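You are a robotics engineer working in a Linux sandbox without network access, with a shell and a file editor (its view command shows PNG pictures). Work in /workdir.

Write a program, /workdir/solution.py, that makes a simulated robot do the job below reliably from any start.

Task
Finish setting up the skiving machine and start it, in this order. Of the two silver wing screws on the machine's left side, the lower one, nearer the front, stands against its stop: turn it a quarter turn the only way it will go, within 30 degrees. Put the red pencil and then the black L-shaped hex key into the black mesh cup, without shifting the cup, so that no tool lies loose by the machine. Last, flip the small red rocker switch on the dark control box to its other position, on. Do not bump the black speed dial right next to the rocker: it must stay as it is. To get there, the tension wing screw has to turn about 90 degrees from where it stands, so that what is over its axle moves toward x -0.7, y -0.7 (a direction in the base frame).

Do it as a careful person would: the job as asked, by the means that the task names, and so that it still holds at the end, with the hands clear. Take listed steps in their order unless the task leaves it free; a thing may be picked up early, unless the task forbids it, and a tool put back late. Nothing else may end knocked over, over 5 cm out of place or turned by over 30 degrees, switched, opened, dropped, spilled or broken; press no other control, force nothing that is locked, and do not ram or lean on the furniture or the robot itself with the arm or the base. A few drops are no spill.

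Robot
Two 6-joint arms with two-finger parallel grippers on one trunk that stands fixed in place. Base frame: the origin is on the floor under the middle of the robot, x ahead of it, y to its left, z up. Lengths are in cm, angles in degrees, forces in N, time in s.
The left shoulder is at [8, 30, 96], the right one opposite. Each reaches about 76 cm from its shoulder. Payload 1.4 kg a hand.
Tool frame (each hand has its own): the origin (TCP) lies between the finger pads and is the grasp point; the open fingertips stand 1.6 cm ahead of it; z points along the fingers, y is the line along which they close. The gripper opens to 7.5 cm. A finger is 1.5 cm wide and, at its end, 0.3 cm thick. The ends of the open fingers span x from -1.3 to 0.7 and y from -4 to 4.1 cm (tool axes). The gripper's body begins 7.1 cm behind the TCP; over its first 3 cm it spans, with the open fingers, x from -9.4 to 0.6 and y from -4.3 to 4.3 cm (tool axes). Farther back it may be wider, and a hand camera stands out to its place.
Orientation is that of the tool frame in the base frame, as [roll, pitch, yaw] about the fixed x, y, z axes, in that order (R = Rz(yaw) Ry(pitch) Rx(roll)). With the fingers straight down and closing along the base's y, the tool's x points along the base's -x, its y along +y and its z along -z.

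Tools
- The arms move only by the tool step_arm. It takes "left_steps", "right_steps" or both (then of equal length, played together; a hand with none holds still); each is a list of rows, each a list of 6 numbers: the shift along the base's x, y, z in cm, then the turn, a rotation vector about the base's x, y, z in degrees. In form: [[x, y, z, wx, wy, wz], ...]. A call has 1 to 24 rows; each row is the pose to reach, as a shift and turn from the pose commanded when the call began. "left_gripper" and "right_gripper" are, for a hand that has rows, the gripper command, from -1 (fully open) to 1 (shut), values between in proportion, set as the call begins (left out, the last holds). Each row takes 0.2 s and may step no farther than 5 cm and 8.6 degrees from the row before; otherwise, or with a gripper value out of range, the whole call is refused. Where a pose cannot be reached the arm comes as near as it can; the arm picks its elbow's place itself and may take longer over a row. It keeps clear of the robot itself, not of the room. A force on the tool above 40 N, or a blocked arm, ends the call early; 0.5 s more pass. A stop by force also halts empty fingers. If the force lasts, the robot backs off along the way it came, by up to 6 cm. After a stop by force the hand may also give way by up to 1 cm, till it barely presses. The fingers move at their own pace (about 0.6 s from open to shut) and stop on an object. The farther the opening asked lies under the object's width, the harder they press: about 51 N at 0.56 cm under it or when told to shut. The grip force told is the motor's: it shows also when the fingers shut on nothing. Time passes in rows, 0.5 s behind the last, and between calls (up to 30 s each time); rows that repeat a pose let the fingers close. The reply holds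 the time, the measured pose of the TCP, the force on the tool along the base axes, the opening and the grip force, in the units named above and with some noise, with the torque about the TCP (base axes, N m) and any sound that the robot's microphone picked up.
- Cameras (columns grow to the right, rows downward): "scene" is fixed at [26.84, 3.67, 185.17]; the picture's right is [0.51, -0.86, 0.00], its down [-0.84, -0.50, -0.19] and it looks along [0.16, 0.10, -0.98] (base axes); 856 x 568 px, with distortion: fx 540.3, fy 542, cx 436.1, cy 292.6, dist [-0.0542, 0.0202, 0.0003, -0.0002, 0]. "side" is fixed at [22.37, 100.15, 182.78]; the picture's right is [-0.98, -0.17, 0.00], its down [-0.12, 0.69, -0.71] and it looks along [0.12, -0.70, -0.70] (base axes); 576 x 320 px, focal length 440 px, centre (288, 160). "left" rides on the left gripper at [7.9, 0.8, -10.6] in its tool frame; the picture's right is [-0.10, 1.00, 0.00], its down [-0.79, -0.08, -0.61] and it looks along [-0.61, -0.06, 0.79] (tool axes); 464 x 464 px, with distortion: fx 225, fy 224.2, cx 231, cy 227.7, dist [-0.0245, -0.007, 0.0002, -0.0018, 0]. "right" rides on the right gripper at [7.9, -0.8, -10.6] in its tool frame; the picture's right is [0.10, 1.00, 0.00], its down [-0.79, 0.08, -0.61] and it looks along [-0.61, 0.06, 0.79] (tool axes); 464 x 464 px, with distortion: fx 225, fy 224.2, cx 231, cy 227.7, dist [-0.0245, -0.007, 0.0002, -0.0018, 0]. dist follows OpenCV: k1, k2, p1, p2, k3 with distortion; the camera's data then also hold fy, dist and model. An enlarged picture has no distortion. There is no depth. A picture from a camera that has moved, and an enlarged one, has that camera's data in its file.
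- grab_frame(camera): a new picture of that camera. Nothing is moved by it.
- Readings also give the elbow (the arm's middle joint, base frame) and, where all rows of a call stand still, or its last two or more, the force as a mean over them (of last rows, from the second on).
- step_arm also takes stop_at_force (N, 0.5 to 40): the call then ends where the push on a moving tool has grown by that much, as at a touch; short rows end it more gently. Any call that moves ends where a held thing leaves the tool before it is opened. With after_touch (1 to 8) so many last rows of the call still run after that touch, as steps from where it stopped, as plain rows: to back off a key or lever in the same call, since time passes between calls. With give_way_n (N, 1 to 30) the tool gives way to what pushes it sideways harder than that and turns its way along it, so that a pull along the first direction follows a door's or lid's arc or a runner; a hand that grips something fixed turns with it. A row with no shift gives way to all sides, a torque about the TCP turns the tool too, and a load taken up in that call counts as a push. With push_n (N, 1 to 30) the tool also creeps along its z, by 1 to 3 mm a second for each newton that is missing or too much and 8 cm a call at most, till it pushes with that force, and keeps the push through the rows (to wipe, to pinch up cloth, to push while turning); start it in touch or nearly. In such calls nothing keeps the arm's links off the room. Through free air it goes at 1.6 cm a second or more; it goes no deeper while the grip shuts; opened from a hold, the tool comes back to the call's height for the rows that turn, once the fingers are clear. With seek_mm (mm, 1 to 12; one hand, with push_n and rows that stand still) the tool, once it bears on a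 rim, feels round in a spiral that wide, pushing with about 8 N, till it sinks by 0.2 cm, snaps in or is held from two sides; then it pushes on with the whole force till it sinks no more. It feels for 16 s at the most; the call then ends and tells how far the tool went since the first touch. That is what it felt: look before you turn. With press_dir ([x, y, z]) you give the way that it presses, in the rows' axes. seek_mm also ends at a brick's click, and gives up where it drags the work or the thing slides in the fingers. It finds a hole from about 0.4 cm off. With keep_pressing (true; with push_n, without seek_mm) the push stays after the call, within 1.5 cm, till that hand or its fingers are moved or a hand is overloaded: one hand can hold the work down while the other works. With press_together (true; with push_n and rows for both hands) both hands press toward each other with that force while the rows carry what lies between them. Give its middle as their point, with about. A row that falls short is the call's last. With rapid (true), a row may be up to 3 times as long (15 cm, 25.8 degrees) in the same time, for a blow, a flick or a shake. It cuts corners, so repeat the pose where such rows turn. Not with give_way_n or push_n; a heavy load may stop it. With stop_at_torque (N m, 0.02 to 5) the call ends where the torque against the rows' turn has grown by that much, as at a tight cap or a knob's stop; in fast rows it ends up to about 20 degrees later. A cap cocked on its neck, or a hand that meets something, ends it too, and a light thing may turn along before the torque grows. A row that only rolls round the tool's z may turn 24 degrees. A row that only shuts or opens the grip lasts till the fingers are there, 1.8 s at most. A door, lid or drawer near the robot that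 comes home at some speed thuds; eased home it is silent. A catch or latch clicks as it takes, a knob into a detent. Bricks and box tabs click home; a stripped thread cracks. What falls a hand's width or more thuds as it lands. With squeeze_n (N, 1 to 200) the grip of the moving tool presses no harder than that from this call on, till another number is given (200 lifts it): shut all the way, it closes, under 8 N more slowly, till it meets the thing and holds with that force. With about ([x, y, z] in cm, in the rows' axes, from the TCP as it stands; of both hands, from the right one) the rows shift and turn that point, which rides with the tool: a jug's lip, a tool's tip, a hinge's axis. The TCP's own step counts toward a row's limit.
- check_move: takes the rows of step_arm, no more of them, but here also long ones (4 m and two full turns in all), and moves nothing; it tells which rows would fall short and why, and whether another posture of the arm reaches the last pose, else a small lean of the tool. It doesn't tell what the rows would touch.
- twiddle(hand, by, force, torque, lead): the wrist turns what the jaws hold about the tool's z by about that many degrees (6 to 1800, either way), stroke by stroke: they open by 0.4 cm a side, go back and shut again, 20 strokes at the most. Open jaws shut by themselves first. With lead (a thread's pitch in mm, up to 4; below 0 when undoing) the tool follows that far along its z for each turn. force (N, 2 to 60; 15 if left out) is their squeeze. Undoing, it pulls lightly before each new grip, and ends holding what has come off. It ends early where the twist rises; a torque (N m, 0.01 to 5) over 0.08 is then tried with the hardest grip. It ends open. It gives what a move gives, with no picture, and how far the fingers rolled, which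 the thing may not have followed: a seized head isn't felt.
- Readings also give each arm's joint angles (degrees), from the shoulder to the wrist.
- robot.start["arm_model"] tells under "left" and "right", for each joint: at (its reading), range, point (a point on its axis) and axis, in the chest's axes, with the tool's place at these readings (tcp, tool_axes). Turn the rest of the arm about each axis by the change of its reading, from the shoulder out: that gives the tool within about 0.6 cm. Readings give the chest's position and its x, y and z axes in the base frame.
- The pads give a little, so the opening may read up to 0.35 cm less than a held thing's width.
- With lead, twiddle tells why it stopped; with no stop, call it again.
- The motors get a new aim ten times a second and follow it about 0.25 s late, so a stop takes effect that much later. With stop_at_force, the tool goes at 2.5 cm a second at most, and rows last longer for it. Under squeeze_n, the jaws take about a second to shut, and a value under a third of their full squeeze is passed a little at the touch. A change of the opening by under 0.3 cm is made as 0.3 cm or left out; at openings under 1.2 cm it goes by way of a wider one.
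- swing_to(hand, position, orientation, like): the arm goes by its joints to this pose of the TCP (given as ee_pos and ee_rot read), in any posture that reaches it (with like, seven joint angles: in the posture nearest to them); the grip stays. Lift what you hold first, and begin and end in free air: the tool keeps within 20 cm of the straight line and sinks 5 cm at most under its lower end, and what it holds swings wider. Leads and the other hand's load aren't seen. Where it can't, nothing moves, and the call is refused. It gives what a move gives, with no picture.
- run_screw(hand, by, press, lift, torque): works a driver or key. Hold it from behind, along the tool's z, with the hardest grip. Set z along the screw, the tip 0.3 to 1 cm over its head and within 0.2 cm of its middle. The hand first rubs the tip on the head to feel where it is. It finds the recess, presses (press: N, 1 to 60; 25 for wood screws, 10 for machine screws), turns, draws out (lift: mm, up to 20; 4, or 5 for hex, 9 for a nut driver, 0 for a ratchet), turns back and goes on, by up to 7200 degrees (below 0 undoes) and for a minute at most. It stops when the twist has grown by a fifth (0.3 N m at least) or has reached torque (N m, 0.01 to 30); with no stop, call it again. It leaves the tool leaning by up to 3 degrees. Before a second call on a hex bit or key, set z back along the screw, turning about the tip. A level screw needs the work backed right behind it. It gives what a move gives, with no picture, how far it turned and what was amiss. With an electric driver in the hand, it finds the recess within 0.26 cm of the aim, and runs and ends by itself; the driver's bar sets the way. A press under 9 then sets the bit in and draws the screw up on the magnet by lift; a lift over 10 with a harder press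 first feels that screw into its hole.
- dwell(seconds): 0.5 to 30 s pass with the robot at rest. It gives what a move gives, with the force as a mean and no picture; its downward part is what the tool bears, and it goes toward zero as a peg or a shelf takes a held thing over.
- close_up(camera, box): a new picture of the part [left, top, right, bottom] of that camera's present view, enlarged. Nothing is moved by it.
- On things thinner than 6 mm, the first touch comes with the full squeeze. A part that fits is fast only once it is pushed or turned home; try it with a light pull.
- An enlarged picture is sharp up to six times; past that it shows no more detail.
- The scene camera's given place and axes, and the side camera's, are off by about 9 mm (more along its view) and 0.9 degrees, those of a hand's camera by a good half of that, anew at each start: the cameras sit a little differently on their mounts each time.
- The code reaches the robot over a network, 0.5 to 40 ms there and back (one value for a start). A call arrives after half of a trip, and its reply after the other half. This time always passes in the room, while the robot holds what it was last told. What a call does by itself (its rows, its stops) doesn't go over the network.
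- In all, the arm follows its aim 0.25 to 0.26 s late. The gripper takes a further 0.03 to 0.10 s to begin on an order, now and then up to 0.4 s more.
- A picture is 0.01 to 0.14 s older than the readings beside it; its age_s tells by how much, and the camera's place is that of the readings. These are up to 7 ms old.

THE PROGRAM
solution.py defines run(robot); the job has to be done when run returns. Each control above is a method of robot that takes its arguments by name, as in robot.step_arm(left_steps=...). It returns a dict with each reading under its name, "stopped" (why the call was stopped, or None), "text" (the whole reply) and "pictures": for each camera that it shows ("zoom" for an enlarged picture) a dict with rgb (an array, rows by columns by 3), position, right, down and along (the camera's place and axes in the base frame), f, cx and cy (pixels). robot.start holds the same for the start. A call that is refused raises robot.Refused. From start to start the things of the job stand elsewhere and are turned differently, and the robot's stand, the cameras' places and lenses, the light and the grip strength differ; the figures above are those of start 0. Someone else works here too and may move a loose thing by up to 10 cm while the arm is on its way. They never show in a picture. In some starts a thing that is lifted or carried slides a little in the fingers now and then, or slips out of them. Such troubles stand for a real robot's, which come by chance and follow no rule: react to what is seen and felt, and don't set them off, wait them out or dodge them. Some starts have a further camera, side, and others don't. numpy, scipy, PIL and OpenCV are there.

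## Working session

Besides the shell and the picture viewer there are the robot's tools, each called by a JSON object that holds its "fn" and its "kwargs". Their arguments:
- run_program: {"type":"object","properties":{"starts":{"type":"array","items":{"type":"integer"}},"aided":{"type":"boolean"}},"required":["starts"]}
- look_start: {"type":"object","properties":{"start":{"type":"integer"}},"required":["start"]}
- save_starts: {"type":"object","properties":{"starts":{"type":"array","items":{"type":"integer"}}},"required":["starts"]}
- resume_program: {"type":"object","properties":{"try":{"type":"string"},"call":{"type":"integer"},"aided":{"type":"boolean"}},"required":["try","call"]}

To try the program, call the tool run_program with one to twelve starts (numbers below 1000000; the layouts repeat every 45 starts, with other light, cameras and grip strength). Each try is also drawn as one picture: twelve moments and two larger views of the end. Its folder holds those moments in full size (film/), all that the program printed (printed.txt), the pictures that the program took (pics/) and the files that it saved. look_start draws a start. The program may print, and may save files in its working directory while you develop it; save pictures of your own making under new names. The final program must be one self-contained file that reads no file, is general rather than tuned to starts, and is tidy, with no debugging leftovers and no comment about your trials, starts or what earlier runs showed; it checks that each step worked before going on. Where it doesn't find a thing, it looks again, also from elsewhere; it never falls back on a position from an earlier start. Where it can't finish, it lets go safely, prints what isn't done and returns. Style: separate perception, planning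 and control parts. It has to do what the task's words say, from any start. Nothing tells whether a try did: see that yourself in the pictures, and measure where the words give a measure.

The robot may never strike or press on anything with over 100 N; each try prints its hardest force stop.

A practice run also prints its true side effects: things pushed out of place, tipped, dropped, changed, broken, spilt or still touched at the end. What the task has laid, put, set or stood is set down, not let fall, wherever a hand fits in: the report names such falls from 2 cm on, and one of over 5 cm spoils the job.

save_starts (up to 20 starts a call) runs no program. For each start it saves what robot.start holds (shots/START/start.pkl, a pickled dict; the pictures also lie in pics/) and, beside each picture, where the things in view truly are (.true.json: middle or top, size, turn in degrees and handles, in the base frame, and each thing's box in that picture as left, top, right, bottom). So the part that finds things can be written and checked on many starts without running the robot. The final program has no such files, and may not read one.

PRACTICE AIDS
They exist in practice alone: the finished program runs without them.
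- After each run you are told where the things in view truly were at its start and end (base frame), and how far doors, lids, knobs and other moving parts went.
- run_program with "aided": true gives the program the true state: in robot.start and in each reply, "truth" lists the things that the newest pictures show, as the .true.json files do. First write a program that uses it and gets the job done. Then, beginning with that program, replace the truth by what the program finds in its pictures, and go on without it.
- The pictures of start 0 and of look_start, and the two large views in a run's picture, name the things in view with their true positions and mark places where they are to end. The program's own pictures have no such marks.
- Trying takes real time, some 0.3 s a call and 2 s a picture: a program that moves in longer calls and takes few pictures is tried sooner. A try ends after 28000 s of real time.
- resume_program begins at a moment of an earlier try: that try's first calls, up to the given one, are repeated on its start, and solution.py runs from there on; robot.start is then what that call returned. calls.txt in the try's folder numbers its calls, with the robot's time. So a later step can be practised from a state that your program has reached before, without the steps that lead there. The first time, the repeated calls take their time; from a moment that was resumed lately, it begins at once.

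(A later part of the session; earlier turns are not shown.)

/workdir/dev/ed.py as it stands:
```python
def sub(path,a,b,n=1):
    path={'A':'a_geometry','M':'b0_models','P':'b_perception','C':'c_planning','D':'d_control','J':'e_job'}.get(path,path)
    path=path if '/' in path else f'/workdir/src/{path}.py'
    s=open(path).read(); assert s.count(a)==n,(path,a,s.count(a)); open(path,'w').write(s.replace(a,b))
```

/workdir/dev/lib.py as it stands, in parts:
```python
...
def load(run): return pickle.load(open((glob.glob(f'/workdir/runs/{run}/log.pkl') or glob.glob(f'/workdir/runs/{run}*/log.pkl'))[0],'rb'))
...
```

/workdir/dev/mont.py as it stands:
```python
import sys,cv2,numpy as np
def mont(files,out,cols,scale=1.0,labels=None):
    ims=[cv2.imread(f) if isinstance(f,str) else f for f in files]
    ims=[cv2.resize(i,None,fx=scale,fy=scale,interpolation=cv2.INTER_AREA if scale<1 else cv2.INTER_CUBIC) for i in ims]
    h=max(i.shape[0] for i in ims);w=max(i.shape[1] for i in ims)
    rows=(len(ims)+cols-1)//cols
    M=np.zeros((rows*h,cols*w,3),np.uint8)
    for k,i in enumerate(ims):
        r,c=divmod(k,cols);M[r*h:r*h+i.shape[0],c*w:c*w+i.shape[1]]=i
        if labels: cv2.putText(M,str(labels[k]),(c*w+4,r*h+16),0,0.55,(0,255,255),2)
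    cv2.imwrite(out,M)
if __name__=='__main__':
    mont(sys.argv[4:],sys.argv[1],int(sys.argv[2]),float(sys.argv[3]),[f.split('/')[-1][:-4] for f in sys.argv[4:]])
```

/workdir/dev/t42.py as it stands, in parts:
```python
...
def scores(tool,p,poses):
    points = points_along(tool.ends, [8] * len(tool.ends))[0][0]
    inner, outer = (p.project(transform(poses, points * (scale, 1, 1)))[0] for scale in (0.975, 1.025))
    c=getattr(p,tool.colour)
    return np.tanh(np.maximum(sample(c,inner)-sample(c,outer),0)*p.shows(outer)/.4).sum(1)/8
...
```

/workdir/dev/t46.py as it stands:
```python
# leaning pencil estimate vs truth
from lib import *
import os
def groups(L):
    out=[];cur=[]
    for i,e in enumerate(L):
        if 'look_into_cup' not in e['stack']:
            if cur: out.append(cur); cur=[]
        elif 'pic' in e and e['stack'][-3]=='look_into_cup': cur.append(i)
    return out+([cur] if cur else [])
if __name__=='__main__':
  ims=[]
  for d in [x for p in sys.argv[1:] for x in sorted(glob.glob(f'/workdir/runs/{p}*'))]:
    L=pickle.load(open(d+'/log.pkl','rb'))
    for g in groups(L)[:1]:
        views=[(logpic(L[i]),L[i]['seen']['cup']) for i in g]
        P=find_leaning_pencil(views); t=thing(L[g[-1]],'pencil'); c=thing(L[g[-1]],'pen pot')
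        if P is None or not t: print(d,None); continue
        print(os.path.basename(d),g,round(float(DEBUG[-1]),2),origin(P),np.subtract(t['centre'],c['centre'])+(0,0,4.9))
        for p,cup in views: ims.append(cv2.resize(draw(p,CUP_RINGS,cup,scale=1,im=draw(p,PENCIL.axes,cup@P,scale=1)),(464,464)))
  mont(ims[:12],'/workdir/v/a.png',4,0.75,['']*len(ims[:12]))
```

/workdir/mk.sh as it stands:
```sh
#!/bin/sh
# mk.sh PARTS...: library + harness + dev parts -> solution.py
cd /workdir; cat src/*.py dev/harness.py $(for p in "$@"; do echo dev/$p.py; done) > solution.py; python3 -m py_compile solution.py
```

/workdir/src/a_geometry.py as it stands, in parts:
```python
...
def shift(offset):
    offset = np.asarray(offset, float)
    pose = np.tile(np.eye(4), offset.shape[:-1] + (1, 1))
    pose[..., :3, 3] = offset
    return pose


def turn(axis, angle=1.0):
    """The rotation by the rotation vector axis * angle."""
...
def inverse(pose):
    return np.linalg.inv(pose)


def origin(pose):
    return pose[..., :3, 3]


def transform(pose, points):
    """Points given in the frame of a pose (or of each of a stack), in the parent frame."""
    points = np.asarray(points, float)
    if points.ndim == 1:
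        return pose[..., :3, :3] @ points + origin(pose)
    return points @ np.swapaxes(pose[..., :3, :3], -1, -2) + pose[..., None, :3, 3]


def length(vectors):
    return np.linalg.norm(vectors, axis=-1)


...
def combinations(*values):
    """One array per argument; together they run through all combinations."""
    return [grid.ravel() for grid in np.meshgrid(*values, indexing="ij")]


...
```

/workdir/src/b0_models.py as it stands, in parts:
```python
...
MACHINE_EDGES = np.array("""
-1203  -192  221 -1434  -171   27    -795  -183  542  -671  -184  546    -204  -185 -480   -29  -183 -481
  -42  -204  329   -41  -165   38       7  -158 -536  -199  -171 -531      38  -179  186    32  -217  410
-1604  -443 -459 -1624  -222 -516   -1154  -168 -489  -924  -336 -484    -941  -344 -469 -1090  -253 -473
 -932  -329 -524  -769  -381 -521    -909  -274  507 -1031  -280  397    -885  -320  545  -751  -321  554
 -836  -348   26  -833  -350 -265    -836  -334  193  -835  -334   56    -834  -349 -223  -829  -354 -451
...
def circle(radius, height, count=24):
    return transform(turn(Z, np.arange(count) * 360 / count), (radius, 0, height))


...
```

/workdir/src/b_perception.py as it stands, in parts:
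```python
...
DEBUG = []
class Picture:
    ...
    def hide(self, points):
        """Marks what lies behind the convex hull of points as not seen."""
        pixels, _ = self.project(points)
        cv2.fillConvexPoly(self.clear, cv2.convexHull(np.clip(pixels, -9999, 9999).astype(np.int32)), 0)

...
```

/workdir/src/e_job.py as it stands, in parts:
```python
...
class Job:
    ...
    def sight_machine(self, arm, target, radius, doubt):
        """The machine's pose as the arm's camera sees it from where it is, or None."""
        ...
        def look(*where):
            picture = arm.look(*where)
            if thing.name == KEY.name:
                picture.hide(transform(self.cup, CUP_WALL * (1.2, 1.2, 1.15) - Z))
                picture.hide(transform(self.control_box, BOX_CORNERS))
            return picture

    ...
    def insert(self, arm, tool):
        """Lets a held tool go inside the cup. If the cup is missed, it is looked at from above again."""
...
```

View /workdir/v/a.png

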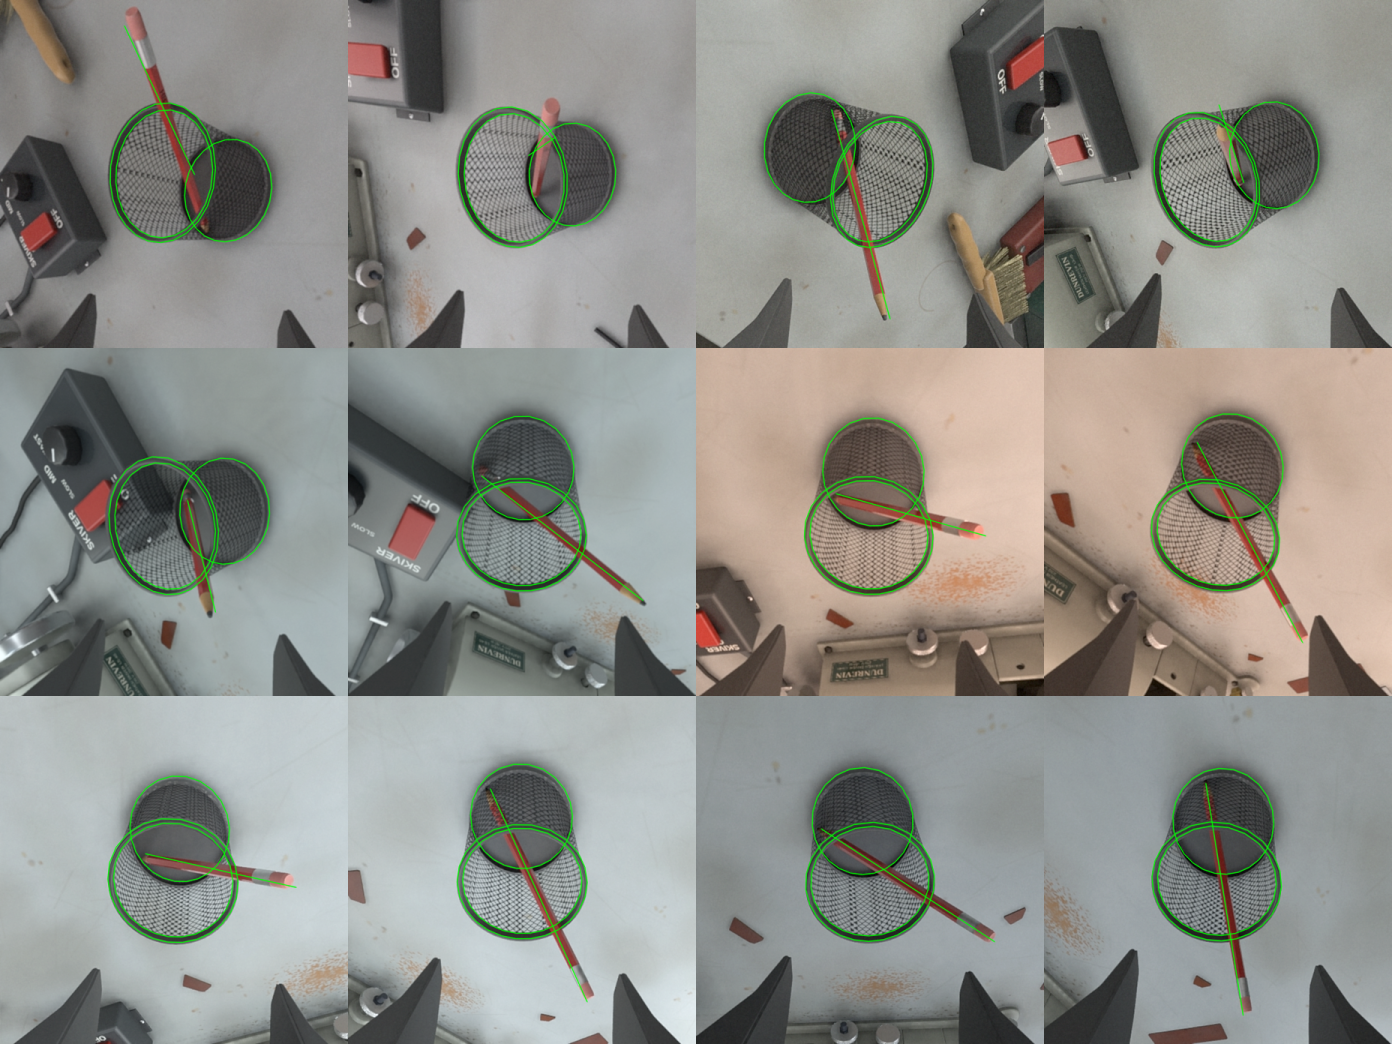

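```bash
cd /workdir/dev && cat > /tmp/e.py <<'EOF'
import sys; sys.path.insert(0,'/workdir/dev')
from ed import sub
sub('P','''    """The pose, in the cup's frame, of a pencil that leans on its rim in all the (picture, cup) pairs; or None."""
    foot_side, across = combinations(np.arange(0, 360, 3), np.arange(-140, 141, 7))
''','''    """The pose, in the cup's frame, of a pencil that leans on its rim in all the (picture, cup) pairs; or None.

    Left to itself a pencil lies straight across the cup, so such poses are preferred.
    """
    foot_side, askew = combinations(np.arange(0, 360, 3), np.arange(-140, 141, 7))
''')
sub('P','foot_side + 180 + across','foot_side + 180 + askew')
sub('P','''    DEBUG.append(scores.max())
    return poses[scores.argmax()] if scores.max() > 0.55 else None''','''    DEBUG.append(scores.max())
    return poses[np.argmax(scores - np.abs(askew) / 700)] if scores.max() > 0.55 else None''')
sub('C','''    lost = 1.0
    count = int(np.ceil(abs(angle) / (stroke.high - stroke.low - lost)))
    tilts = (stroke.high, stroke.high - abs(angle) / count - lost)
''','''    count = int(np.ceil(abs(angle) / (stroke.high - stroke.low)))
    tilts = (stroke.high, stroke.high - abs(angle) / count)
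''')
sub('M','''# The frames of the cup and of the control box''','''# Points round the brass handle, which hides much of the machine from a hand at the screw.
HANDLE = transform(shift((-7.8, -2.5, 5.2)) @ turn(Y, -129), np.vstack([circle(0.75, z, 8) for z in (0, 8.3)]))

# The frames of the cup and of the control box''')
sub('J','''    def sight_machine(self, arm, target, radius, doubt):
        """The machine's pose as the arm's camera sees it from where it is, or None."""
        views = [(picture, MACHINE_EDGES) for picture in (arm.look(target, radius), arm.look())]
''','''    def sight_machine(self, arm, target, radius, doubt):
        """The machine's pose as the arm's camera sees it from where it is, or None."""
        views = [(picture, MACHINE_EDGES) for picture in (arm.look(target, radius), arm.look())]
        handle = transform(self.machine, HANDLE)
        if length(handle - origin(arm.camera)).min() < 5:
            for picture, _ in views:
                picture.hide(handle)
''')
EOF
python3 /tmp/e.py; python3 t46.py 031_start2 031_start0 031_start3 029_start9; cat > /tmp/t.py <<'EOF'
import sys; sys.path.insert(0,'/workdir/dev')
from lib import *
print(HANDLE[:8].mean(0),HANDLE[8:].mean(0))
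for run in ('031_start6','031_start13','031_start0','030_start15','031_start3'):
    L=load(run)
    print(run,[(e['stack'][-4][:6],round(length(transform(e['machine'],HANDLE)-origin(e['camera'])).min(),1), transform(inverse(e['camera'])@e['machine'],HANDLE)[:,2].min().round(1)) for i,e in enumerate(L[:60]) if 'pic' in e and 'sight_machine' in e['stack']][::2])
EOF
python3 /tmp/t.py | sed 's/np.float64//g'
```

```text
031_start2 [133, 137] 0.84 [ 0.35 -1.69  7.52] [-0.1 -1.5  7.5]
031_start0 [147, 152] 0.81 [-0.14 -1.68  7.5 ] [-0.4 -1.5  7.6]
031_start3 [213, 217] 0.91 [-0.81  1.48  7.5 ] [-1.1  1.3  7.6]
029_start9 [196, 199] 0.77 [-1.36  0.99  7.5 ] [-1.5  0.8  7.6]
[-7.8 -2.5  5.2] [-14.25  -2.5   -0.02]
031_start6 [('calibr', (38.7), (27.6)), ('calibr', (25.2), (20.6)), ('look_a', (19.1), (18.9)), ('ratche', (6.7), (3.4)), ('ratche', (4.9), (1.7)), ('look_a', (19.5), (19.3)), ('ratche', (6.7), (3.5)), ('ratche', (4.7), (1.6)), ('look_a', (20.5), (20.3))]
031_start13 [('calibr', (38.4), (30.9)), ('calibr', (25.7), (20.9)), ('look_a', (21.2), (21.0)), ('ratche', (7.0), (3.6)), ('ratche', (5.0), (1.8)), ('look_a', (22.0), (21.9)), ('ratche', (6.8), (3.7)), ('ratche', (5.2), (1.8))]
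031_start0 [('calibr', (37.9), (27.7)), ('calibr', (23.4), (18.1)), ('look_a', (18.8), (18.3)), ('ratche', (8.5), (3.3)), ('ratche', (6.1), (1.6)), ('look_a', (19.1), (18.9))]
030_start15 [('calibr', (38.3), (28.0)), ('calibr', (25.2), (20.6)), ('look_a', (18.6), (18.5)), ('ratche', (6.5), (2.7)), ('ratche', (4.9), (0.9))]
031_start3 [('calibr', (38.5), (27.8)), ('calibr', (25.2), (20.1)), ('look_a', (18.6), (18.6)), ('ratche', (7.6), (3.0)), ('ratche', (6.0), (1.2))]
```

```bash
cd /workdir && sed -i 's/if length(handle - origin(arm.camera)).min() < 5:/if length(handle - origin(arm.camera)).min() < 12:/' src/e_job.py && ./mk.sh none && echo ok
```

```text
ok
```

{"fn": "run_program", "kwargs": {"starts": [6,14,16,17,18,19,20,21], "aided": true}}

```text
start 6: the program ran to its end; ended at 640 s after 323 calls; force stops 0; side effects: none; picture: runs/032_start6/film.png
truly, at the start (base frame, cm): tension wing screw middle [75.9, 14.5, 83.3], turned to -180.0 degrees (shut -180.0, open 180.0); pencil middle [34.1, 13.8, 78.4], turned 8.0 degrees; pen pot middle [41.9, -7.5, 82.9], turned -8.0 degrees; hex key middle [26.3, -7.3, 78.2], turned 3.0 degrees; skiver switch middle [53.2, -32.3, 83.1], turned to 9.0 degrees (shut 9.0, open -9.0); speed dial middle [53.0, -37.4, 83.4], turned to -45.0 degrees (shut -45.0, open 45.0); brown leather middle [46.4, 27.8, 78.4], turned to -0.0 degrees (shut 0.0, open 80.0); tan leather pocket middle [49.5, 28.0, 78.4], turned -86.0 degrees; brown leather middle [52.5, 28.2, 78.4], turned to -0.0 degrees (shut 0.0, open 80.0); chestnut leather offcut middle [50.2, -20.0, 78.1], turned -140.0 degrees; chestnut trial strip middle [51.0, 17.5, 78.1], turned -94.0 degrees; brown leather middle [56.5, 28.9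, 78.4], turned to -0.0 degrees (shut 0.0, open 80.0); chestnut leather pocket middle [59.5, 28.5, 78.4], turned -97.0 degrees; brown leather middle [62.5, 28.1, 78.4], turned to -0.0 degrees (shut 0.0, open 80.0); tan leather offcut middle [48.7, 8.0, 78.1], turned -60.0 degrees; roller tilt knob middle [60.9, 12.3, 82.9], turned to 0.0 degrees (shut -180.0, open 180.0)
truly, at the end (base frame, cm): tension wing screw middle [75.9, 14.5, 83.3], turned to -88.8 degrees (shut -180.0, open 180.0); pencil middle [43.5, -6.5, 85.7], turned 63.0 degrees; pen pot middle [41.9, -7.4, 82.9], turned -8.0 degrees; hex key middle [42.3, -6.5, 82.9], turned -179.0 degrees; skiver switch middle [53.2, -32.3, 83.1], turned to -9.0 degrees (shut 9.0, open -9.0); speed dial middle [53.0, -37.4, 83.4], turned to -45.0 degrees (shut -45.0, open 45.0); burnishing wheel middle [63.0, -50.8, 87.5], turned to 0.0 degrees (shut 0.0, open 360.0)
truly, parts that move: tension wing screw turns from -180 (shut) to 180 (open) degrees: -180 at the start, -180 to -72.7 on the way, -88.8 at the end; skiver switch turns from 9 (shut) to -9 (open) degrees: 9 at the start, -9 to 9 on the way, -9 at the end; speed dial turns from -45 (shut) to 45 (open) degrees: -45 at the start, -45 to -45 on the way, -45 at the end; brown leather turns from 0 (shut) to 80 (open) degrees: -0 at the start, -0 to -0 on the way, -0 at the end; brown leather turns from 0 (shut) to 80 (open) degrees: -0 at the start, -0 to -0 on the way, -0 at the end; brown leather turns from 0 (shut) to 80 (open) degrees: -0 at the start, -0 to -0 on the way, -0 at the end; brown leather turns from 0 (shut) to 80 (open) degrees: -0 at the start, -0 to -0 on the way, -0 at the end; roller tilt knob turns from -180 (shut) to 180 (open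) degrees: 0 at the start, 0 to 0 on the way, 0 at the end
All done.

start 14: the program ran to its end; ended at 422 s after 239 calls; force stops 0; side effects: none; picture: runs/032_start14/film.png
truly, at the start (base frame, cm): tension wing screw middle [50.5, 63.9, 83.3], turned to -180.0 degrees (shut -180.0, open 180.0); pencil middle [24.5, 24.0, 78.4], turned 36.0 degrees; pen pot middle [52.9, 4.1, 82.9], turned 146.0 degrees; hex key middle [25.4, 11.1, 78.2], turned -97.0 degrees; skiver switch middle [67.5, 14.8, 83.1], turned to 9.0 degrees (shut 9.0, open -9.0); speed dial middle [71.0, 11.0, 83.4], turned to -45.0 degrees (shut -45.0, open 45.0); brown leather middle [26.6, 60.3, 78.4], turned to -0.0 degrees (shut 0.0, open 80.0); brown leather middle [24.2, 57.0, 78.4], turned to -0.0 degrees (shut 0.0, open 80.0); tan leather pocket middle [22.3, 54.8, 78.4], turned -41.0 degrees; chestnut leather pocket middle [29.0, 62.2, 78.4], turned -52.0 degrees; brown leather middle [20.3, 52.5, 78.4], turned to -0.0 degrees (shut 0.0, open 80.0); brown leather middle [31.3, 64.1, 78.4], turned to -0.0 degrees (shut 0.0, open 80.0); tan back panel middle [20.0, 75.9, 78.4], turned -43.0 degrees; brown leather middle [34.6, 66.5, 78.4], turned to 0.0 degrees (shut 0.0, open 80.0); gridded work mat middle [14.8, 76.4, 78.1], turned -45.0 degrees; skived tan pocket middle [36.4, 68.9, 78.4], turned 144.0 degrees
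truly, at the end (base frame, cm): tension wing screw middle [50.5, 63.9, 83.3], turned to -94.3 degrees (shut -180.0, open 180.0); pencil middle [52.6, 2.4, 85.6], turned -88.0 degrees; pen pot middle [52.9, 4.1, 82.9], turned 146.0 degrees; hex key middle [52.9, 4.1, 82.1], turned 3.0 degrees; skiver switch middle [67.6, 14.8, 83.1], turned to -9.0 degrees (shut 9.0, open -9.0); speed dial middle [71.0, 11.0, 83.4], turned to -45.0 degrees (shut -45.0, open 45.0); foot lift lever middle [50.6, 51.6, 103.7], turned to -0.0 degrees (shut 0.0, open 60.0); thickness dial middle [58.7, 54.2, 108.0], turned to 0.0 degrees (shut -60.0, open 120.0); presser foot middle [55.4, 52.2, 95.3], slid to 0.06 (shut 0.0, open 0.8); brown leather middle [46.6, 49.5, 87.9], turned to 0.6 degrees (shut 0.0, open 80.0); tan leather pocket middle [48.5, 51.4, 89.2], turned -45.0 degrees; brown leather middle [50.5, 53.4, 90.4], turned to -0.5 degrees (shut 0.0, open 80.0); small knurled knob middle [47.1, 47.7, 83.9], turned to 0.0 degrees (shut -180.0, open 180.0); emery roller middle [54.0, 51.8, 88.7], turned to 1318.6 degrees (shut 0.0, open 360.0); roller tilt knob middle [41.4, 51.7, 82.9], turned to 0.0 degrees (shut -180.0, open 180.0); edge guide middle [57.4, 58.1, 91.8], slid to 0.0 (shut 0.0, open 0.5)
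truly, parts that move: tension wing screw turns from -180 (shut) to 180 (open) degrees: -180 at the start, -180 to -94.3 on the way, -94.3 at the end; skiver switch turns from 9 (shut) to -9 (open) degrees: 9 at the start, -9 to 9 on the way, -9 at the end; speed dial turns from -45 (shut) to 45 (open) degrees: -45 at the start, -45 to -45 on the way, -45 at the end; brown leather turns from 0 (shut) to 80 (open) degrees: -0 at the start, -0 to -0 on the way, -0 at the end; brown leather turns from 0 (shut) to 80 (open) degrees: -0 at the start, -0 to -0 on the way, 0 at the end; brown leather turns from 0 (shut) to 80 (open) degrees: -0 at the start, -0 to -0 on the way, 0 at the end; brown leather turns from 0 (shut) to 80 (open) degrees: -0 at the start, -0 to -0 on the way, -0 at the end; brown leather turns from 0 (shut) to 80 (open) degrees: 0 at the start, 0 to 0 on the way, 0 at the end
All done.

start 16: the program ran to its end; ended at 508 s after 273 calls; force stops 0; side effects: none; picture: runs/032_start16/film.png
truly, at the start (base frame, cm): tension wing screw middle [57.5, 49.8, 83.3], turned to -180.0 degrees (shut -180.0, open 180.0); pencil middle [26.0, 14.6, 78.4], turned 70.0 degrees; pen pot middle [49.4, -0.9, 82.9], turned -104.0 degrees; hex key middle [40.9, -6.7, 78.2], turned -29.0 degrees; skiver switch middle [74.6, 0.6, 83.1], turned to 9.0 degrees (shut 9.0, open -9.0); speed dial middle [78.1, -3.1, 83.4], turned to -45.0 degrees (shut -45.0, open 45.0); chestnut trial strip middle [37.8, 34.3, 78.1], turned -49.0 degrees; roller tilt knob middle [48.5, 37.6, 82.9], turned to 0.0 degrees (shut -180.0, open 180.0); tan leather offcut middle [49.0, 26.6, 78.1], turned -15.0 degrees; roller height knob middle [48.7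, 37.8, 80.1], turned to 0.0 degrees (shut -180.0, open 180.0); brown leather middle [53.6, 35.3, 87.9], turned to 0.6 degrees (shut 0.0, open 80.0); small knurled knob middle [54.2, 33.5, 83.9], turned to 0.0 degrees (shut -180.0, open 180.0); tan leather pocket middle [55.6, 37.3, 89.2], turned -45.0 degrees; tan leather pocket middle [29.3, 40.7, 78.4], turned -41.0 degrees; brown leather middle [27.3, 38.3, 78.4], turned to -0.0 degrees (shut 0.0, open 80.0); brown leather middle [31.3, 42.9, 78.4], turned to -0.0 degrees (shut 0.0, open 80.0)
truly, at the end (base frame, cm): tension wing screw middle [57.5, 49.8, 83.3], turned to -94.5 degrees (shut -180.0, open 180.0); pencil middle [50.6, -3.5, 85.6], turned -96.0 degrees; pen pot middle [51.2, -1.9, 82.9], turned -103.0 degrees; hex key middle [51.4, -1.7, 82.1], turned 6.0 degrees; skiver switch middle [74.6, 0.7, 83.1], turned to -9.0 degrees (shut 9.0, open -9.0); speed dial middle [78.1, -3.1, 83.4], turned to -45.0 degrees (shut -45.0, open 45.0); foot lift lever middle [57.7, 37.5, 103.7], turned to -0.0 degrees (shut 0.0, open 60.0); thickness dial middle [65.8, 40.0, 108.0], turned to 0.0 degrees (shut -60.0, open 120.0); tan leather pocket middle [55.6, 37.3, 89.2], turned -45.0 degrees; brown leather middle [53.6, 35.3, 87.9], turned to 0.6 degrees (shut 0.0, open 80.0); brown leather middle [57.5, 39.2, 90.4], turned to -0.5 degrees (shut 0.0, open 80.0); presser foot middle [62.5, 38.1, 95.3], slid to 0.06 (shut 0.0, open 0.8); roller tilt knob middle [48.5, 37.6, 82.9], turned to 0.0 degrees (shut -180.0, open 180.0); emery roller middle [61.0, 37.7, 88.7], turned to 1117.4 degrees (shut 0.0, open 360.0); brown leather middle [31.3, 42.9, 78.4], turned to 0.0 degrees (shut 0.0, open 80.0); tan leather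 pocket middle [29.4, 40.7, 78.4], turned -41.0 degrees
truly, parts that move: tension wing screw turns from -180 (shut) to 180 (open) degrees: -180 at the start, -180 to -94.5 on the way, -94.5 at the end; skiver switch turns from 9 (shut) to -9 (open) degrees: 9 at the start, -9 to 9 on the way, -9 at the end; speed dial turns from -45 (shut) to 45 (open) degrees: -45 at the start, -45 to -45 on the way, -45 at the end; roller tilt knob turns from -180 (shut) to 180 (open) degrees: 0 at the start, 0 to 0 on the way, 0 at the end; roller height knob turns from -180 (shut) to 180 (open) degrees: 0 at the start, 0 to 0 on the way, 0 at the end; brown leather turns from 0 (shut) to 80 (open) degrees: 0.6 at the start, 0.6 to 0.6 on the way, 0.6 at the end; small knurled knob turns from -180 (shut) to 180 (open) degrees: 0 at the start, 0 to 0 on the way, 0 at the end; brown leather turns from 0 (shut) to 80 (open) degrees: -0 at the start, -0 to -0 on the way, -0 at the end
All done.

start 17: the program ran to its end; ended at 359 s after 206 calls; force stops 0; side effects: none; picture: runs/032_start17/film.png
truly, at the start (base frame, cm): tension wing screw middle [46.9, 67.5, 83.3], turned to -180.0 degrees (shut -180.0, open 180.0); pencil middle [22.8, 32.2, 78.4], turned 160.0 degrees; pen pot middle [48.8, 3.0, 82.9], turned 133.0 degrees; hex key middle [29.5, 13.1, 78.2], turned -145.0 degrees; skiver switch middle [64.0, 18.3, 83.1], turned to 9.0 degrees (shut 9.0, open -9.0); speed dial middle [67.5, 14.6, 83.4], turned to -45.0 degrees (shut -45.0, open 45.0); brown leather middle [20.7, 60.6, 78.4], turned to -0.0 degrees (shut 0.0, open 80.0); tan leather pocket middle [18.7, 58.3, 78.4], turned -41.0 degrees; brown leather middle [23.0,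 63.9, 78.4], turned to -0.0 degrees (shut 0.0, open 80.0); brown leather middle [16.7, 56.0, 78.4], turned to -0.0 degrees (shut 0.0, open 80.0); chestnut leather pocket middle [25.5, 65.8, 78.4], turned -52.0 degrees; brown leather middle [27.8, 67.6, 78.4], turned to -0.0 degrees (shut 0.0, open 80.0); chestnut trial strip middle [27.2, 52.0, 78.1], turned -49.0 degrees; brown leather middle [31.1, 70.0, 78.4], turned to 0.0 degrees (shut 0.0, open 80.0); skived tan pocket middle [32.9, 72.5, 78.4], turned 144.0 degrees; tan back panel middle [16.5, 79.4, 78.4], turned -43.0 degrees
truly, at the end (base frame, cm): tension wing screw middle [46.9, 67.5, 83.3], turned to -92.8 degrees (shut -180.0, open 180.0); pencil middle [49.9, 1.8, 85.5], turned 110.0 degrees; pen pot middle [48.8, 3.0, 82.9], turned 133.0 degrees; hex key middle [48.6, 3.3, 82.1], turned 175.0 degrees; skiver switch middle [64.0, 18.3, 83.1], turned to -9.0 degrees (shut 9.0, open -9.0); speed dial middle [67.5, 14.6, 83.4], turned to -45.0 degrees (shut -45.0, open 45.0); foot lift lever middle [47.1, 55.2, 103.7], turned to -0.0 degrees (shut 0.0, open 60.0); thickness dial middle [55.2, 57.7, 108.0], turned to 0.0 degrees (shut -60.0, open 120.0); presser foot middle [51.9, 55.7, 95.3], slid to 0.06 (shut 0.0, open 0.8); brown leather middle [43.0, 53.0, 87.9], turned to 0.6 degrees (shut 0.0, open 80.0); tan leather pocket middle [45.0, 55.0, 89.2], turned -45.0 degrees; brown leather middle [46.9, 56.9, 90.4], turned to -0.5 degrees (shut 0.0, open 80.0); emery roller middle [50.4, 55.4, 88.7], turned to 1196.2 degrees (shut 0.0, open 360.0); small knurled knob middle [43.6, 51.2, 83.9], turned to 0.0 degrees (shut -180.0, open 180.0); roller tilt knob middle [37.9, 55.3, 82.9], turned to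 0.0 degrees (shut -180.0, open 180.0); edge guide middle [53.9, 61.6, 91.8], slid to 0.0 (shut 0.0, open 0.5)
truly, parts that move: tension wing screw turns from -180 (shut) to 180 (open) degrees: -180 at the start, -180 to -92.8 on the way, -92.8 at the end; skiver switch turns from 9 (shut) to -9 (open) degrees: 9 at the start, -9 to 9 on the way, -9 at the end; speed dial turns from -45 (shut) to 45 (open) degrees: -45 at the start, -45 to -45 on the way, -45 at the end; brown leather turns from 0 (shut) to 80 (open) degrees: -0 at the start, -0 to -0 on the way, -0 at the end; brown leather turns from 0 (shut) to 80 (open) degrees: -0 at the start, -0 to -0 on the way, -0 at the end; brown leather turns from 0 (shut) to 80 (open) degrees: -0 at the start, -0 to -0 on the way, -0 at the end; brown leather turns from 0 (shut) to 80 (open) degrees: -0 at the start, -0 to -0 on the way, -0 at the end; brown leather turns from 0 (shut) to 80 (open) degrees: 0 at the start, 0 to 0 on the way, 0 at the end
All done.

start 18: the program ran to its end; ended at 443 s after 247 calls; force stops 0; side effects: none; picture: runs/032_start18/film.png
truly, at the start (base frame, cm): tension wing screw middle [57.5, 49.8, 83.3], turned to -180.0 degrees (shut -180.0, open 180.0); pencil middle [31.5, 12.5, 78.4], turned 131.0 degrees; pen pot middle [49.0, -12.2, 82.9], turned -177.0 degrees; hex key middle [27.6, 5.4, 78.2], turned -102.0 degrees; skiver switch middle [74.6, 0.6, 83.1], turned to 9.0 degrees (shut 9.0, open -9.0); speed dial middle [78.1, -3.1, 83.4], turned to -45.0 degrees (shut -45.0, open 45.0); tan leather offcut middle [44.1, 31.5, 78.1], turned -15.0 degrees; chestnut trial strip middle [37.8, 34.3, 78.1], turned -49.0 degrees; roller tilt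 knob middle [48.5, 37.6, 82.9], turned to 0.0 degrees (shut -180.0, open 180.0); roller height knob middle [48.7, 37.8, 80.1], turned to 0.0 degrees (shut -180.0, open 180.0); brown leather middle [53.6, 35.3, 87.9], turned to 0.6 degrees (shut 0.0, open 80.0); small knurled knob middle [54.2, 33.5, 83.9], turned to 0.0 degrees (shut -180.0, open 180.0); tan leather pocket middle [55.6, 37.3, 89.2], turned -45.0 degrees; tan leather pocket middle [29.3, 40.7, 78.4], turned -41.0 degrees; brown leather middle [27.3, 38.3, 78.4], turned to -0.0 degrees (shut 0.0, open 80.0); brown leather middle [31.3, 42.9, 78.4], turned to -0.0 degrees (shut 0.0, open 80.0)
truly, at the end (base frame, cm): tension wing screw middle [57.5, 49.8, 83.3], turned to -94.9 degrees (shut -180.0, open 180.0); pencil middle [54.0, -18.8, 85.6], turned 76.0 degrees; pen pot middle [53.4, -17.1, 82.9], turned -177.0 degrees; hex key middle [53.5, -16.7, 82.1], turned 137.0 degrees; skiver switch middle [74.6, 0.7, 83.1], turned to -9.0 degrees (shut 9.0, open -9.0); speed dial middle [78.1, -3.1, 83.4], turned to -45.0 degrees (shut -45.0, open 45.0); foot lift lever middle [57.7, 37.5, 103.7], turned to -0.0 degrees (shut 0.0, open 60.0); thickness dial middle [65.8, 40.0, 108.0], turned to 0.0 degrees (shut -60.0, open 120.0); tan leather pocket middle [55.6, 37.3, 89.2], turned -45.0 degrees; brown leather middle [53.6, 35.3, 87.9], turned to 0.6 degrees (shut 0.0, open 80.0); brown leather middle [57.5, 39.2, 90.4], turned to -0.5 degrees (shut 0.0, open 80.0); presser foot middle [62.5, 38.1, 95.3], slid to 0.06 (shut 0.0, open 0.8); roller tilt knob middle [48.5, 37.6, 82.9], turned to 0.0 degrees (shut -180.0, open 180.0); emery roller middle [61.0, 37.7, 88.7], turned to 1297.9 degrees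 (shut 0.0, open 360.0); brown leather middle [31.3, 42.9, 78.4], turned to 0.0 degrees (shut 0.0, open 80.0); tan leather pocket middle [29.4, 40.7, 78.4], turned -41.0 degrees
truly, parts that move: tension wing screw turns from -180 (shut) to 180 (open) degrees: -180 at the start, -180 to -94.9 on the way, -94.9 at the end; skiver switch turns from 9 (shut) to -9 (open) degrees: 9 at the start, -9 to 9 on the way, -9 at the end; speed dial turns from -45 (shut) to 45 (open) degrees: -45 at the start, -45 to -45 on the way, -45 at the end; roller tilt knob turns from -180 (shut) to 180 (open) degrees: 0 at the start, 0 to 0 on the way, 0 at the end; roller height knob turns from -180 (shut) to 180 (open) degrees: 0 at the start, 0 to 0 on the way, 0 at the end; brown leather turns from 0 (shut) to 80 (open) degrees: 0.6 at the start, 0.6 to 0.6 on the way, 0.6 at the end; small knurled knob turns from -180 (shut) to 180 (open) degrees: 0 at the start, 0 to 0 on the way, 0 at the end; brown leather turns from 0 (shut) to 80 (open) degrees: -0 at the start, -0 to -0 on the way, 0 at the end
All done.

start 19: the program ran to its end; ended at 579 s after 288 calls; force stops 0; side effects: none; picture: runs/032_start19/film.png
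truly, at the start (base frame, cm): tension wing screw middle [75.9, 9.5, 83.3], turned to -180.0 degrees (shut -180.0, open 180.0); pencil middle [29.1, 6.0, 78.4], turned 93.0 degrees; pen pot middle [30.6, -22.3, 82.9], turned -29.0 degrees; hex key middle [21.4, -10.8, 78.2], turned 40.0 degrees; skiver switch middle [53.2, -37.3, 83.1], turned to 9.0 degrees (shut 9.0, open -9.0); speed dial middle [53.0, -42.4, 83.4], turned to -45.0 degrees (shut -45.0, open 45.0); brown leather middle [46.4, 22.8, 78.4], turned to -0.0 degrees (shut 0.0, open 80.0); tan leather pocket middle [49.5, 23.0, 78.4], turned -86.0 degrees; chestnut leather offcut middle [51.4, -25.0, 78.1], turned -140.0 degrees; brown leather middle [52.5, 23.2, 78.4], turned to -0.0 degrees (shut 0.0, open 80.0); brown leather middle [56.5, 23.9, 78.4], turned to -0.0 degrees (shut 0.0, open 80.0); chestnut leather pocket middle [59.5, 23.5, 78.4], turned -97.0 degrees; chestnut trial strip middle [51.0, 12.5, 78.1], turned -94.0 degrees; brown leather middle [62.5, 23.1, 78.4], turned to -0.0 degrees (shut 0.0, open 80.0); gridded work mat middle [59.5, 43.5, 78.1], turned -90.0 degrees; spindle feed knob middle [60.8, -15.5, 80.8], turned to 0.0 degrees (shut -180.0, open 180.0)
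truly, at the end (base frame, cm): tension wing screw middle [75.9, 9.5, 83.3], turned to -82.5 degrees (shut -180.0, open 180.0); pencil middle [31.2, -20.9, 85.5], turned -114.0 degrees; pen pot middle [30.6, -22.3, 82.9], turned -29.0 degrees; hex key middle [30.4, -22.3, 82.1], turned -61.0 degrees; skiver switch middle [53.2, -37.3, 83.1], turned to -9.0 degrees (shut 9.0, open -9.0); speed dial middle [53.0, -42.4, 83.4], turned to -45.0 degrees (shut -45.0, open 45.0)
truly, parts that move: tension wing screw turns from -180 (shut) to 180 (open) degrees: -180 at the start, -180 to -82.5 on the way, -82.5 at the end; skiver switch turns from 9 (shut) to -9 (open) degrees: 9 at the start, -9 to 9 on the way, -9 at the end; speed dial turns from -45 (shut) to 45 (open) degrees: -45 at the start, -45 to -45 on the way, -45 at the end; brown leather turns from 0 (shut) to 80 (open) degrees: -0 at the start, -0 to -0 on the way, -0 at the end; brown leather turns from 0 (shut) to 80 (open) degrees: -0 at the start, -0 to -0 on the way, -0 at the end; brown leather turns from 0 (shut) to 80 (open) degrees: -0 at the start, -0 to -0 on the way, -0 at the end; brown leather turns from 0 (shut) to 80 (open) degrees: -0 at the start, -0 to -0 on the way, -0 at the end; spindle feed knob turns from -180 (shut) to 180 (open) degrees: 0 at the start, 0 to 0 on the way, 0 at the end
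All done.

start 20: the program ran to its end; ended at 434 s after 228 calls; force stops 0; side effects: none; picture: runs/032_start20/film.png
truly, at the start (base frame, cm): tension wing screw middle [75.9, 14.5, 83.3], turned to -180.0 degrees (shut -180.0, open 180.0); pencil middle [42.1, 8.0, 78.4], turned -83.0 degrees; pen pot middle [45.3, -17.1, 82.9], turned -121.0 degrees; hex key middle [23.1, -10.2, 78.2], turned 83.0 degrees; skiver switch middle [53.2, -32.3, 83.1], turned to 9.0 degrees (shut 9.0, open -9.0); speed dial middle [53.0, -37.4, 83.4], turned to -45.0 degrees (shut -45.0, open 45.0); brown leather middle [46.4, 27.8, 78.4], turned to -0.0 degrees (shut 0.0, open 80.0); tan leather pocket middle [49.5, 28.0, 78.4], turned -86.0 degrees; brown leather middle [52.5, 28.2, 78.4], turned to -0.0 degrees (shut 0.0, open 80.0); brown leather middle [56.5, 28.9, 78.4], turned to -0.0 degrees (shut 0.0, open 80.0); chestnut trial strip middle [51.0, 17.5, 78.1], turned -94.0 degrees; chestnut leather offcut middle [55.0, -22.9, 78.1], turned -140.0 degrees; chestnut leather pocket middle [59.5, 28.5, 78.4], turned -97.0 degrees; brown leather middle [62.5, 28.1, 78.4], turned to -0.0 degrees (shut 0.0, open 80.0); roller tilt knob middle [60.9, 12.3, 82.9], turned to 0.0 degrees (shut -180.0, open 180.0); brown leather middle [66.5, 27.5, 78.4], turned to 0.0 degrees (shut 0.0, open 80.0)
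truly, at the end (base frame, cm): tension wing screw middle [75.9, 14.5, 83.3], turned to -82.8 degrees (shut -180.0, open 180.0); pencil middle [45.1, -15.5, 85.6], turned 91.0 degrees; pen pot middle [45.3, -17.0, 82.9], turned -121.0 degrees; hex key middle [45.2, -15.7, 82.9], turned -50.0 degrees; skiver switch middle [53.2, -32.3, 83.1], turned to -9.0 degrees (shut 9.0, open -9.0); speed dial middle [53.0, -37.4, 83.4], turned to -45.0 degrees (shut -45.0, open 45.0); brown leather middle [46.5, 27.8, 78.4], turned to -0.0 degrees (shut 0.0, open 80.0)
truly, parts that move: tension wing screw turns from -180 (shut) to 180 (open) degrees: -180 at the start, -180 to -82.8 on the way, -82.8 at the end; skiver switch turns from 9 (shut) to -9 (open) degrees: 9 at the start, -9 to 9 on the way, -9 at the end; speed dial turns from -45 (shut) to 45 (open) degrees: -45 at the start, -45 to -45 on the way, -45 at the end; brown leather turns from 0 (shut) to 80 (open) degrees: -0 at the start, -0 to -0 on the way, -0 at the end; brown leather turns from 0 (shut) to 80 (open) degrees: -0 at the start, -0 to -0 on the way, -0 at the end; brown leather turns from 0 (shut) to 80 (open) degrees: -0 at the start, -0 to -0 on the way, -0 at the end; brown leather turns from 0 (shut) to 80 (open) degrees: -0 at the start, -0 to -0 on the way, -0 at the end; roller tilt knob turns from -180 (shut) to 180 (open) degrees: 0 at the start, 0 to 0 on the way, 0 at the end
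All done.

start 21: the program ran to its end; ended at 436 s after 248 calls; force stops 0; side effects: none; picture: runs/032_start21/film.png
truly, at the start (base frame, cm): tension wing screw middle [46.9, 60.4, 83.3], turned to -180.0 degrees (shut -180.0, open 180.0); pencil middle [29.1, 32.5, 78.4], turned 104.0 degrees; pen pot middle [41.8, 1.9, 82.9], turned -2.0 degrees; hex key middle [27.5, 14.4, 78.2], turned 132.0 degrees; skiver switch middle [64.0, 11.2, 83.1], turned to 9.0 degrees (shut 9.0, open -9.0); speed dial middle [67.5, 7.5, 83.4], turned to -45.0 degrees (shut -45.0, open 45.0); brown leather middle [23.0, 56.8, 78.4], turned to -0.0 degrees (shut 0.0, open 80.0); chestnut leather pocket middle [25.5, 58.7, 78.4], turned -52.0 degrees; brown leather middle [27.8, 60.5, 78.4], turned to -0.0 degrees (shut 0.0, open 80.0); brown leather middle [20.7, 53.5, 78.4], turned to -0.0 degrees (shut 0.0, open 80.0); tan leather pocket middle [18.7, 51.3, 78.4], turned -41.0 degrees; brown leather middle [31.1, 62.9, 78.4], turned to 0.0 degrees (shut 0.0, open 80.0); tan back panel middle [16.5, 72.3, 78.4], turned -43.0 degrees; skived tan pocket middle [32.9, 65.4, 78.4], turned 144.0 degrees; brown leather middle [16.7, 48.9, 78.4], turned to -0.0 degrees (shut 0.0, open 80.0); black leather middle [27.4, 74.1, 78.4], turned to 0.0 degrees (shut 0.0, open 80.0)
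truly, at the end (base frame, cm): tension wing screw middle [46.9, 60.4, 83.3], turned to -92.9 degrees (shut -180.0, open 180.0); pencil middle [41.4, 0.5, 85.5], turned 81.0 degrees; pen pot middle [41.8, 1.9, 82.9], turned -2.0 degrees; hex key middle [41.8, 1.9, 82.0], turned -35.0 degrees; skiver switch middle [64.0, 11.3, 83.1], turned to -9.0 degrees (shut 9.0, open -9.0); speed dial middle [67.5, 7.5, 83.4], turned to -45.0 degrees (shut -45.0, open 45.0); foot lift lever middle [47.1, 48.1, 103.7], turned to -0.0 degrees (shut 0.0, open 60.0); thickness dial middle [55.2, 50.6, 108.0], turned to 0.0 degrees (shut -60.0, open 120.0); presser foot middle [51.9, 48.7, 95.3], slid to 0.06 (shut 0.0, open 0.8); tan leather pocket middle [45.0, 47.9, 89.2], turned -45.0 degrees; brown leather middle [43.0, 45.9, 87.9], turned to 0.6 degrees (shut 0.0, open 80.0); brown leather middle [46.9, 49.8, 90.4], turned to -0.5 degrees (shut 0.0, open 80.0); emery roller middle [50.4, 48.3, 88.7], turned to 1251.9 degrees (shut 0.0, open 360.0); small knurled knob middle [43.6, 44.1, 83.9], turned to 0.0 degrees (shut -180.0, open 180.0); edge guide middle [53.9, 54.6, 91.8], slid to 0.0 (shut 0.0, open 0.5); roller tilt knob middle [37.9, 48.2, 82.9], turned to 0.0 degrees (shut -180.0, open 180.0)
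truly, parts that move: tension wing screw turns from -180 (shut) to 180 (open) degrees: -180 at the start, -180 to -92.9 on the way, -92.9 at the end; skiver switch turns from 9 (shut) to -9 (open) degrees: 9 at the start, -9 to 9 on the way, -9 at the end; speed dial turns from -45 (shut) to 45 (open) degrees: -45 at the start, -45 to -45 on the way, -45 at the end; brown leather turns from 0 (shut) to 80 (open) degrees: -0 at the start, -0 to -0 on the way, -0 at the end; brown leather turns from 0 (shut) to 80 (open) degrees: -0 at the start, -0 to -0 on the way, -0 at the end; brown leather turns from 0 (shut) to 80 (open) degrees: -0 at the start, -0 to -0 on the way, -0 at the end; brown leather turns from 0 (shut) to 80 (open) degrees: 0 at the start, 0 to 0 on the way, 0 at the end; brown leather turns from 0 (shut) to 80 (open) degrees: -0 at the start, -0 to -0 on the way, -0 at the end
All done.
```

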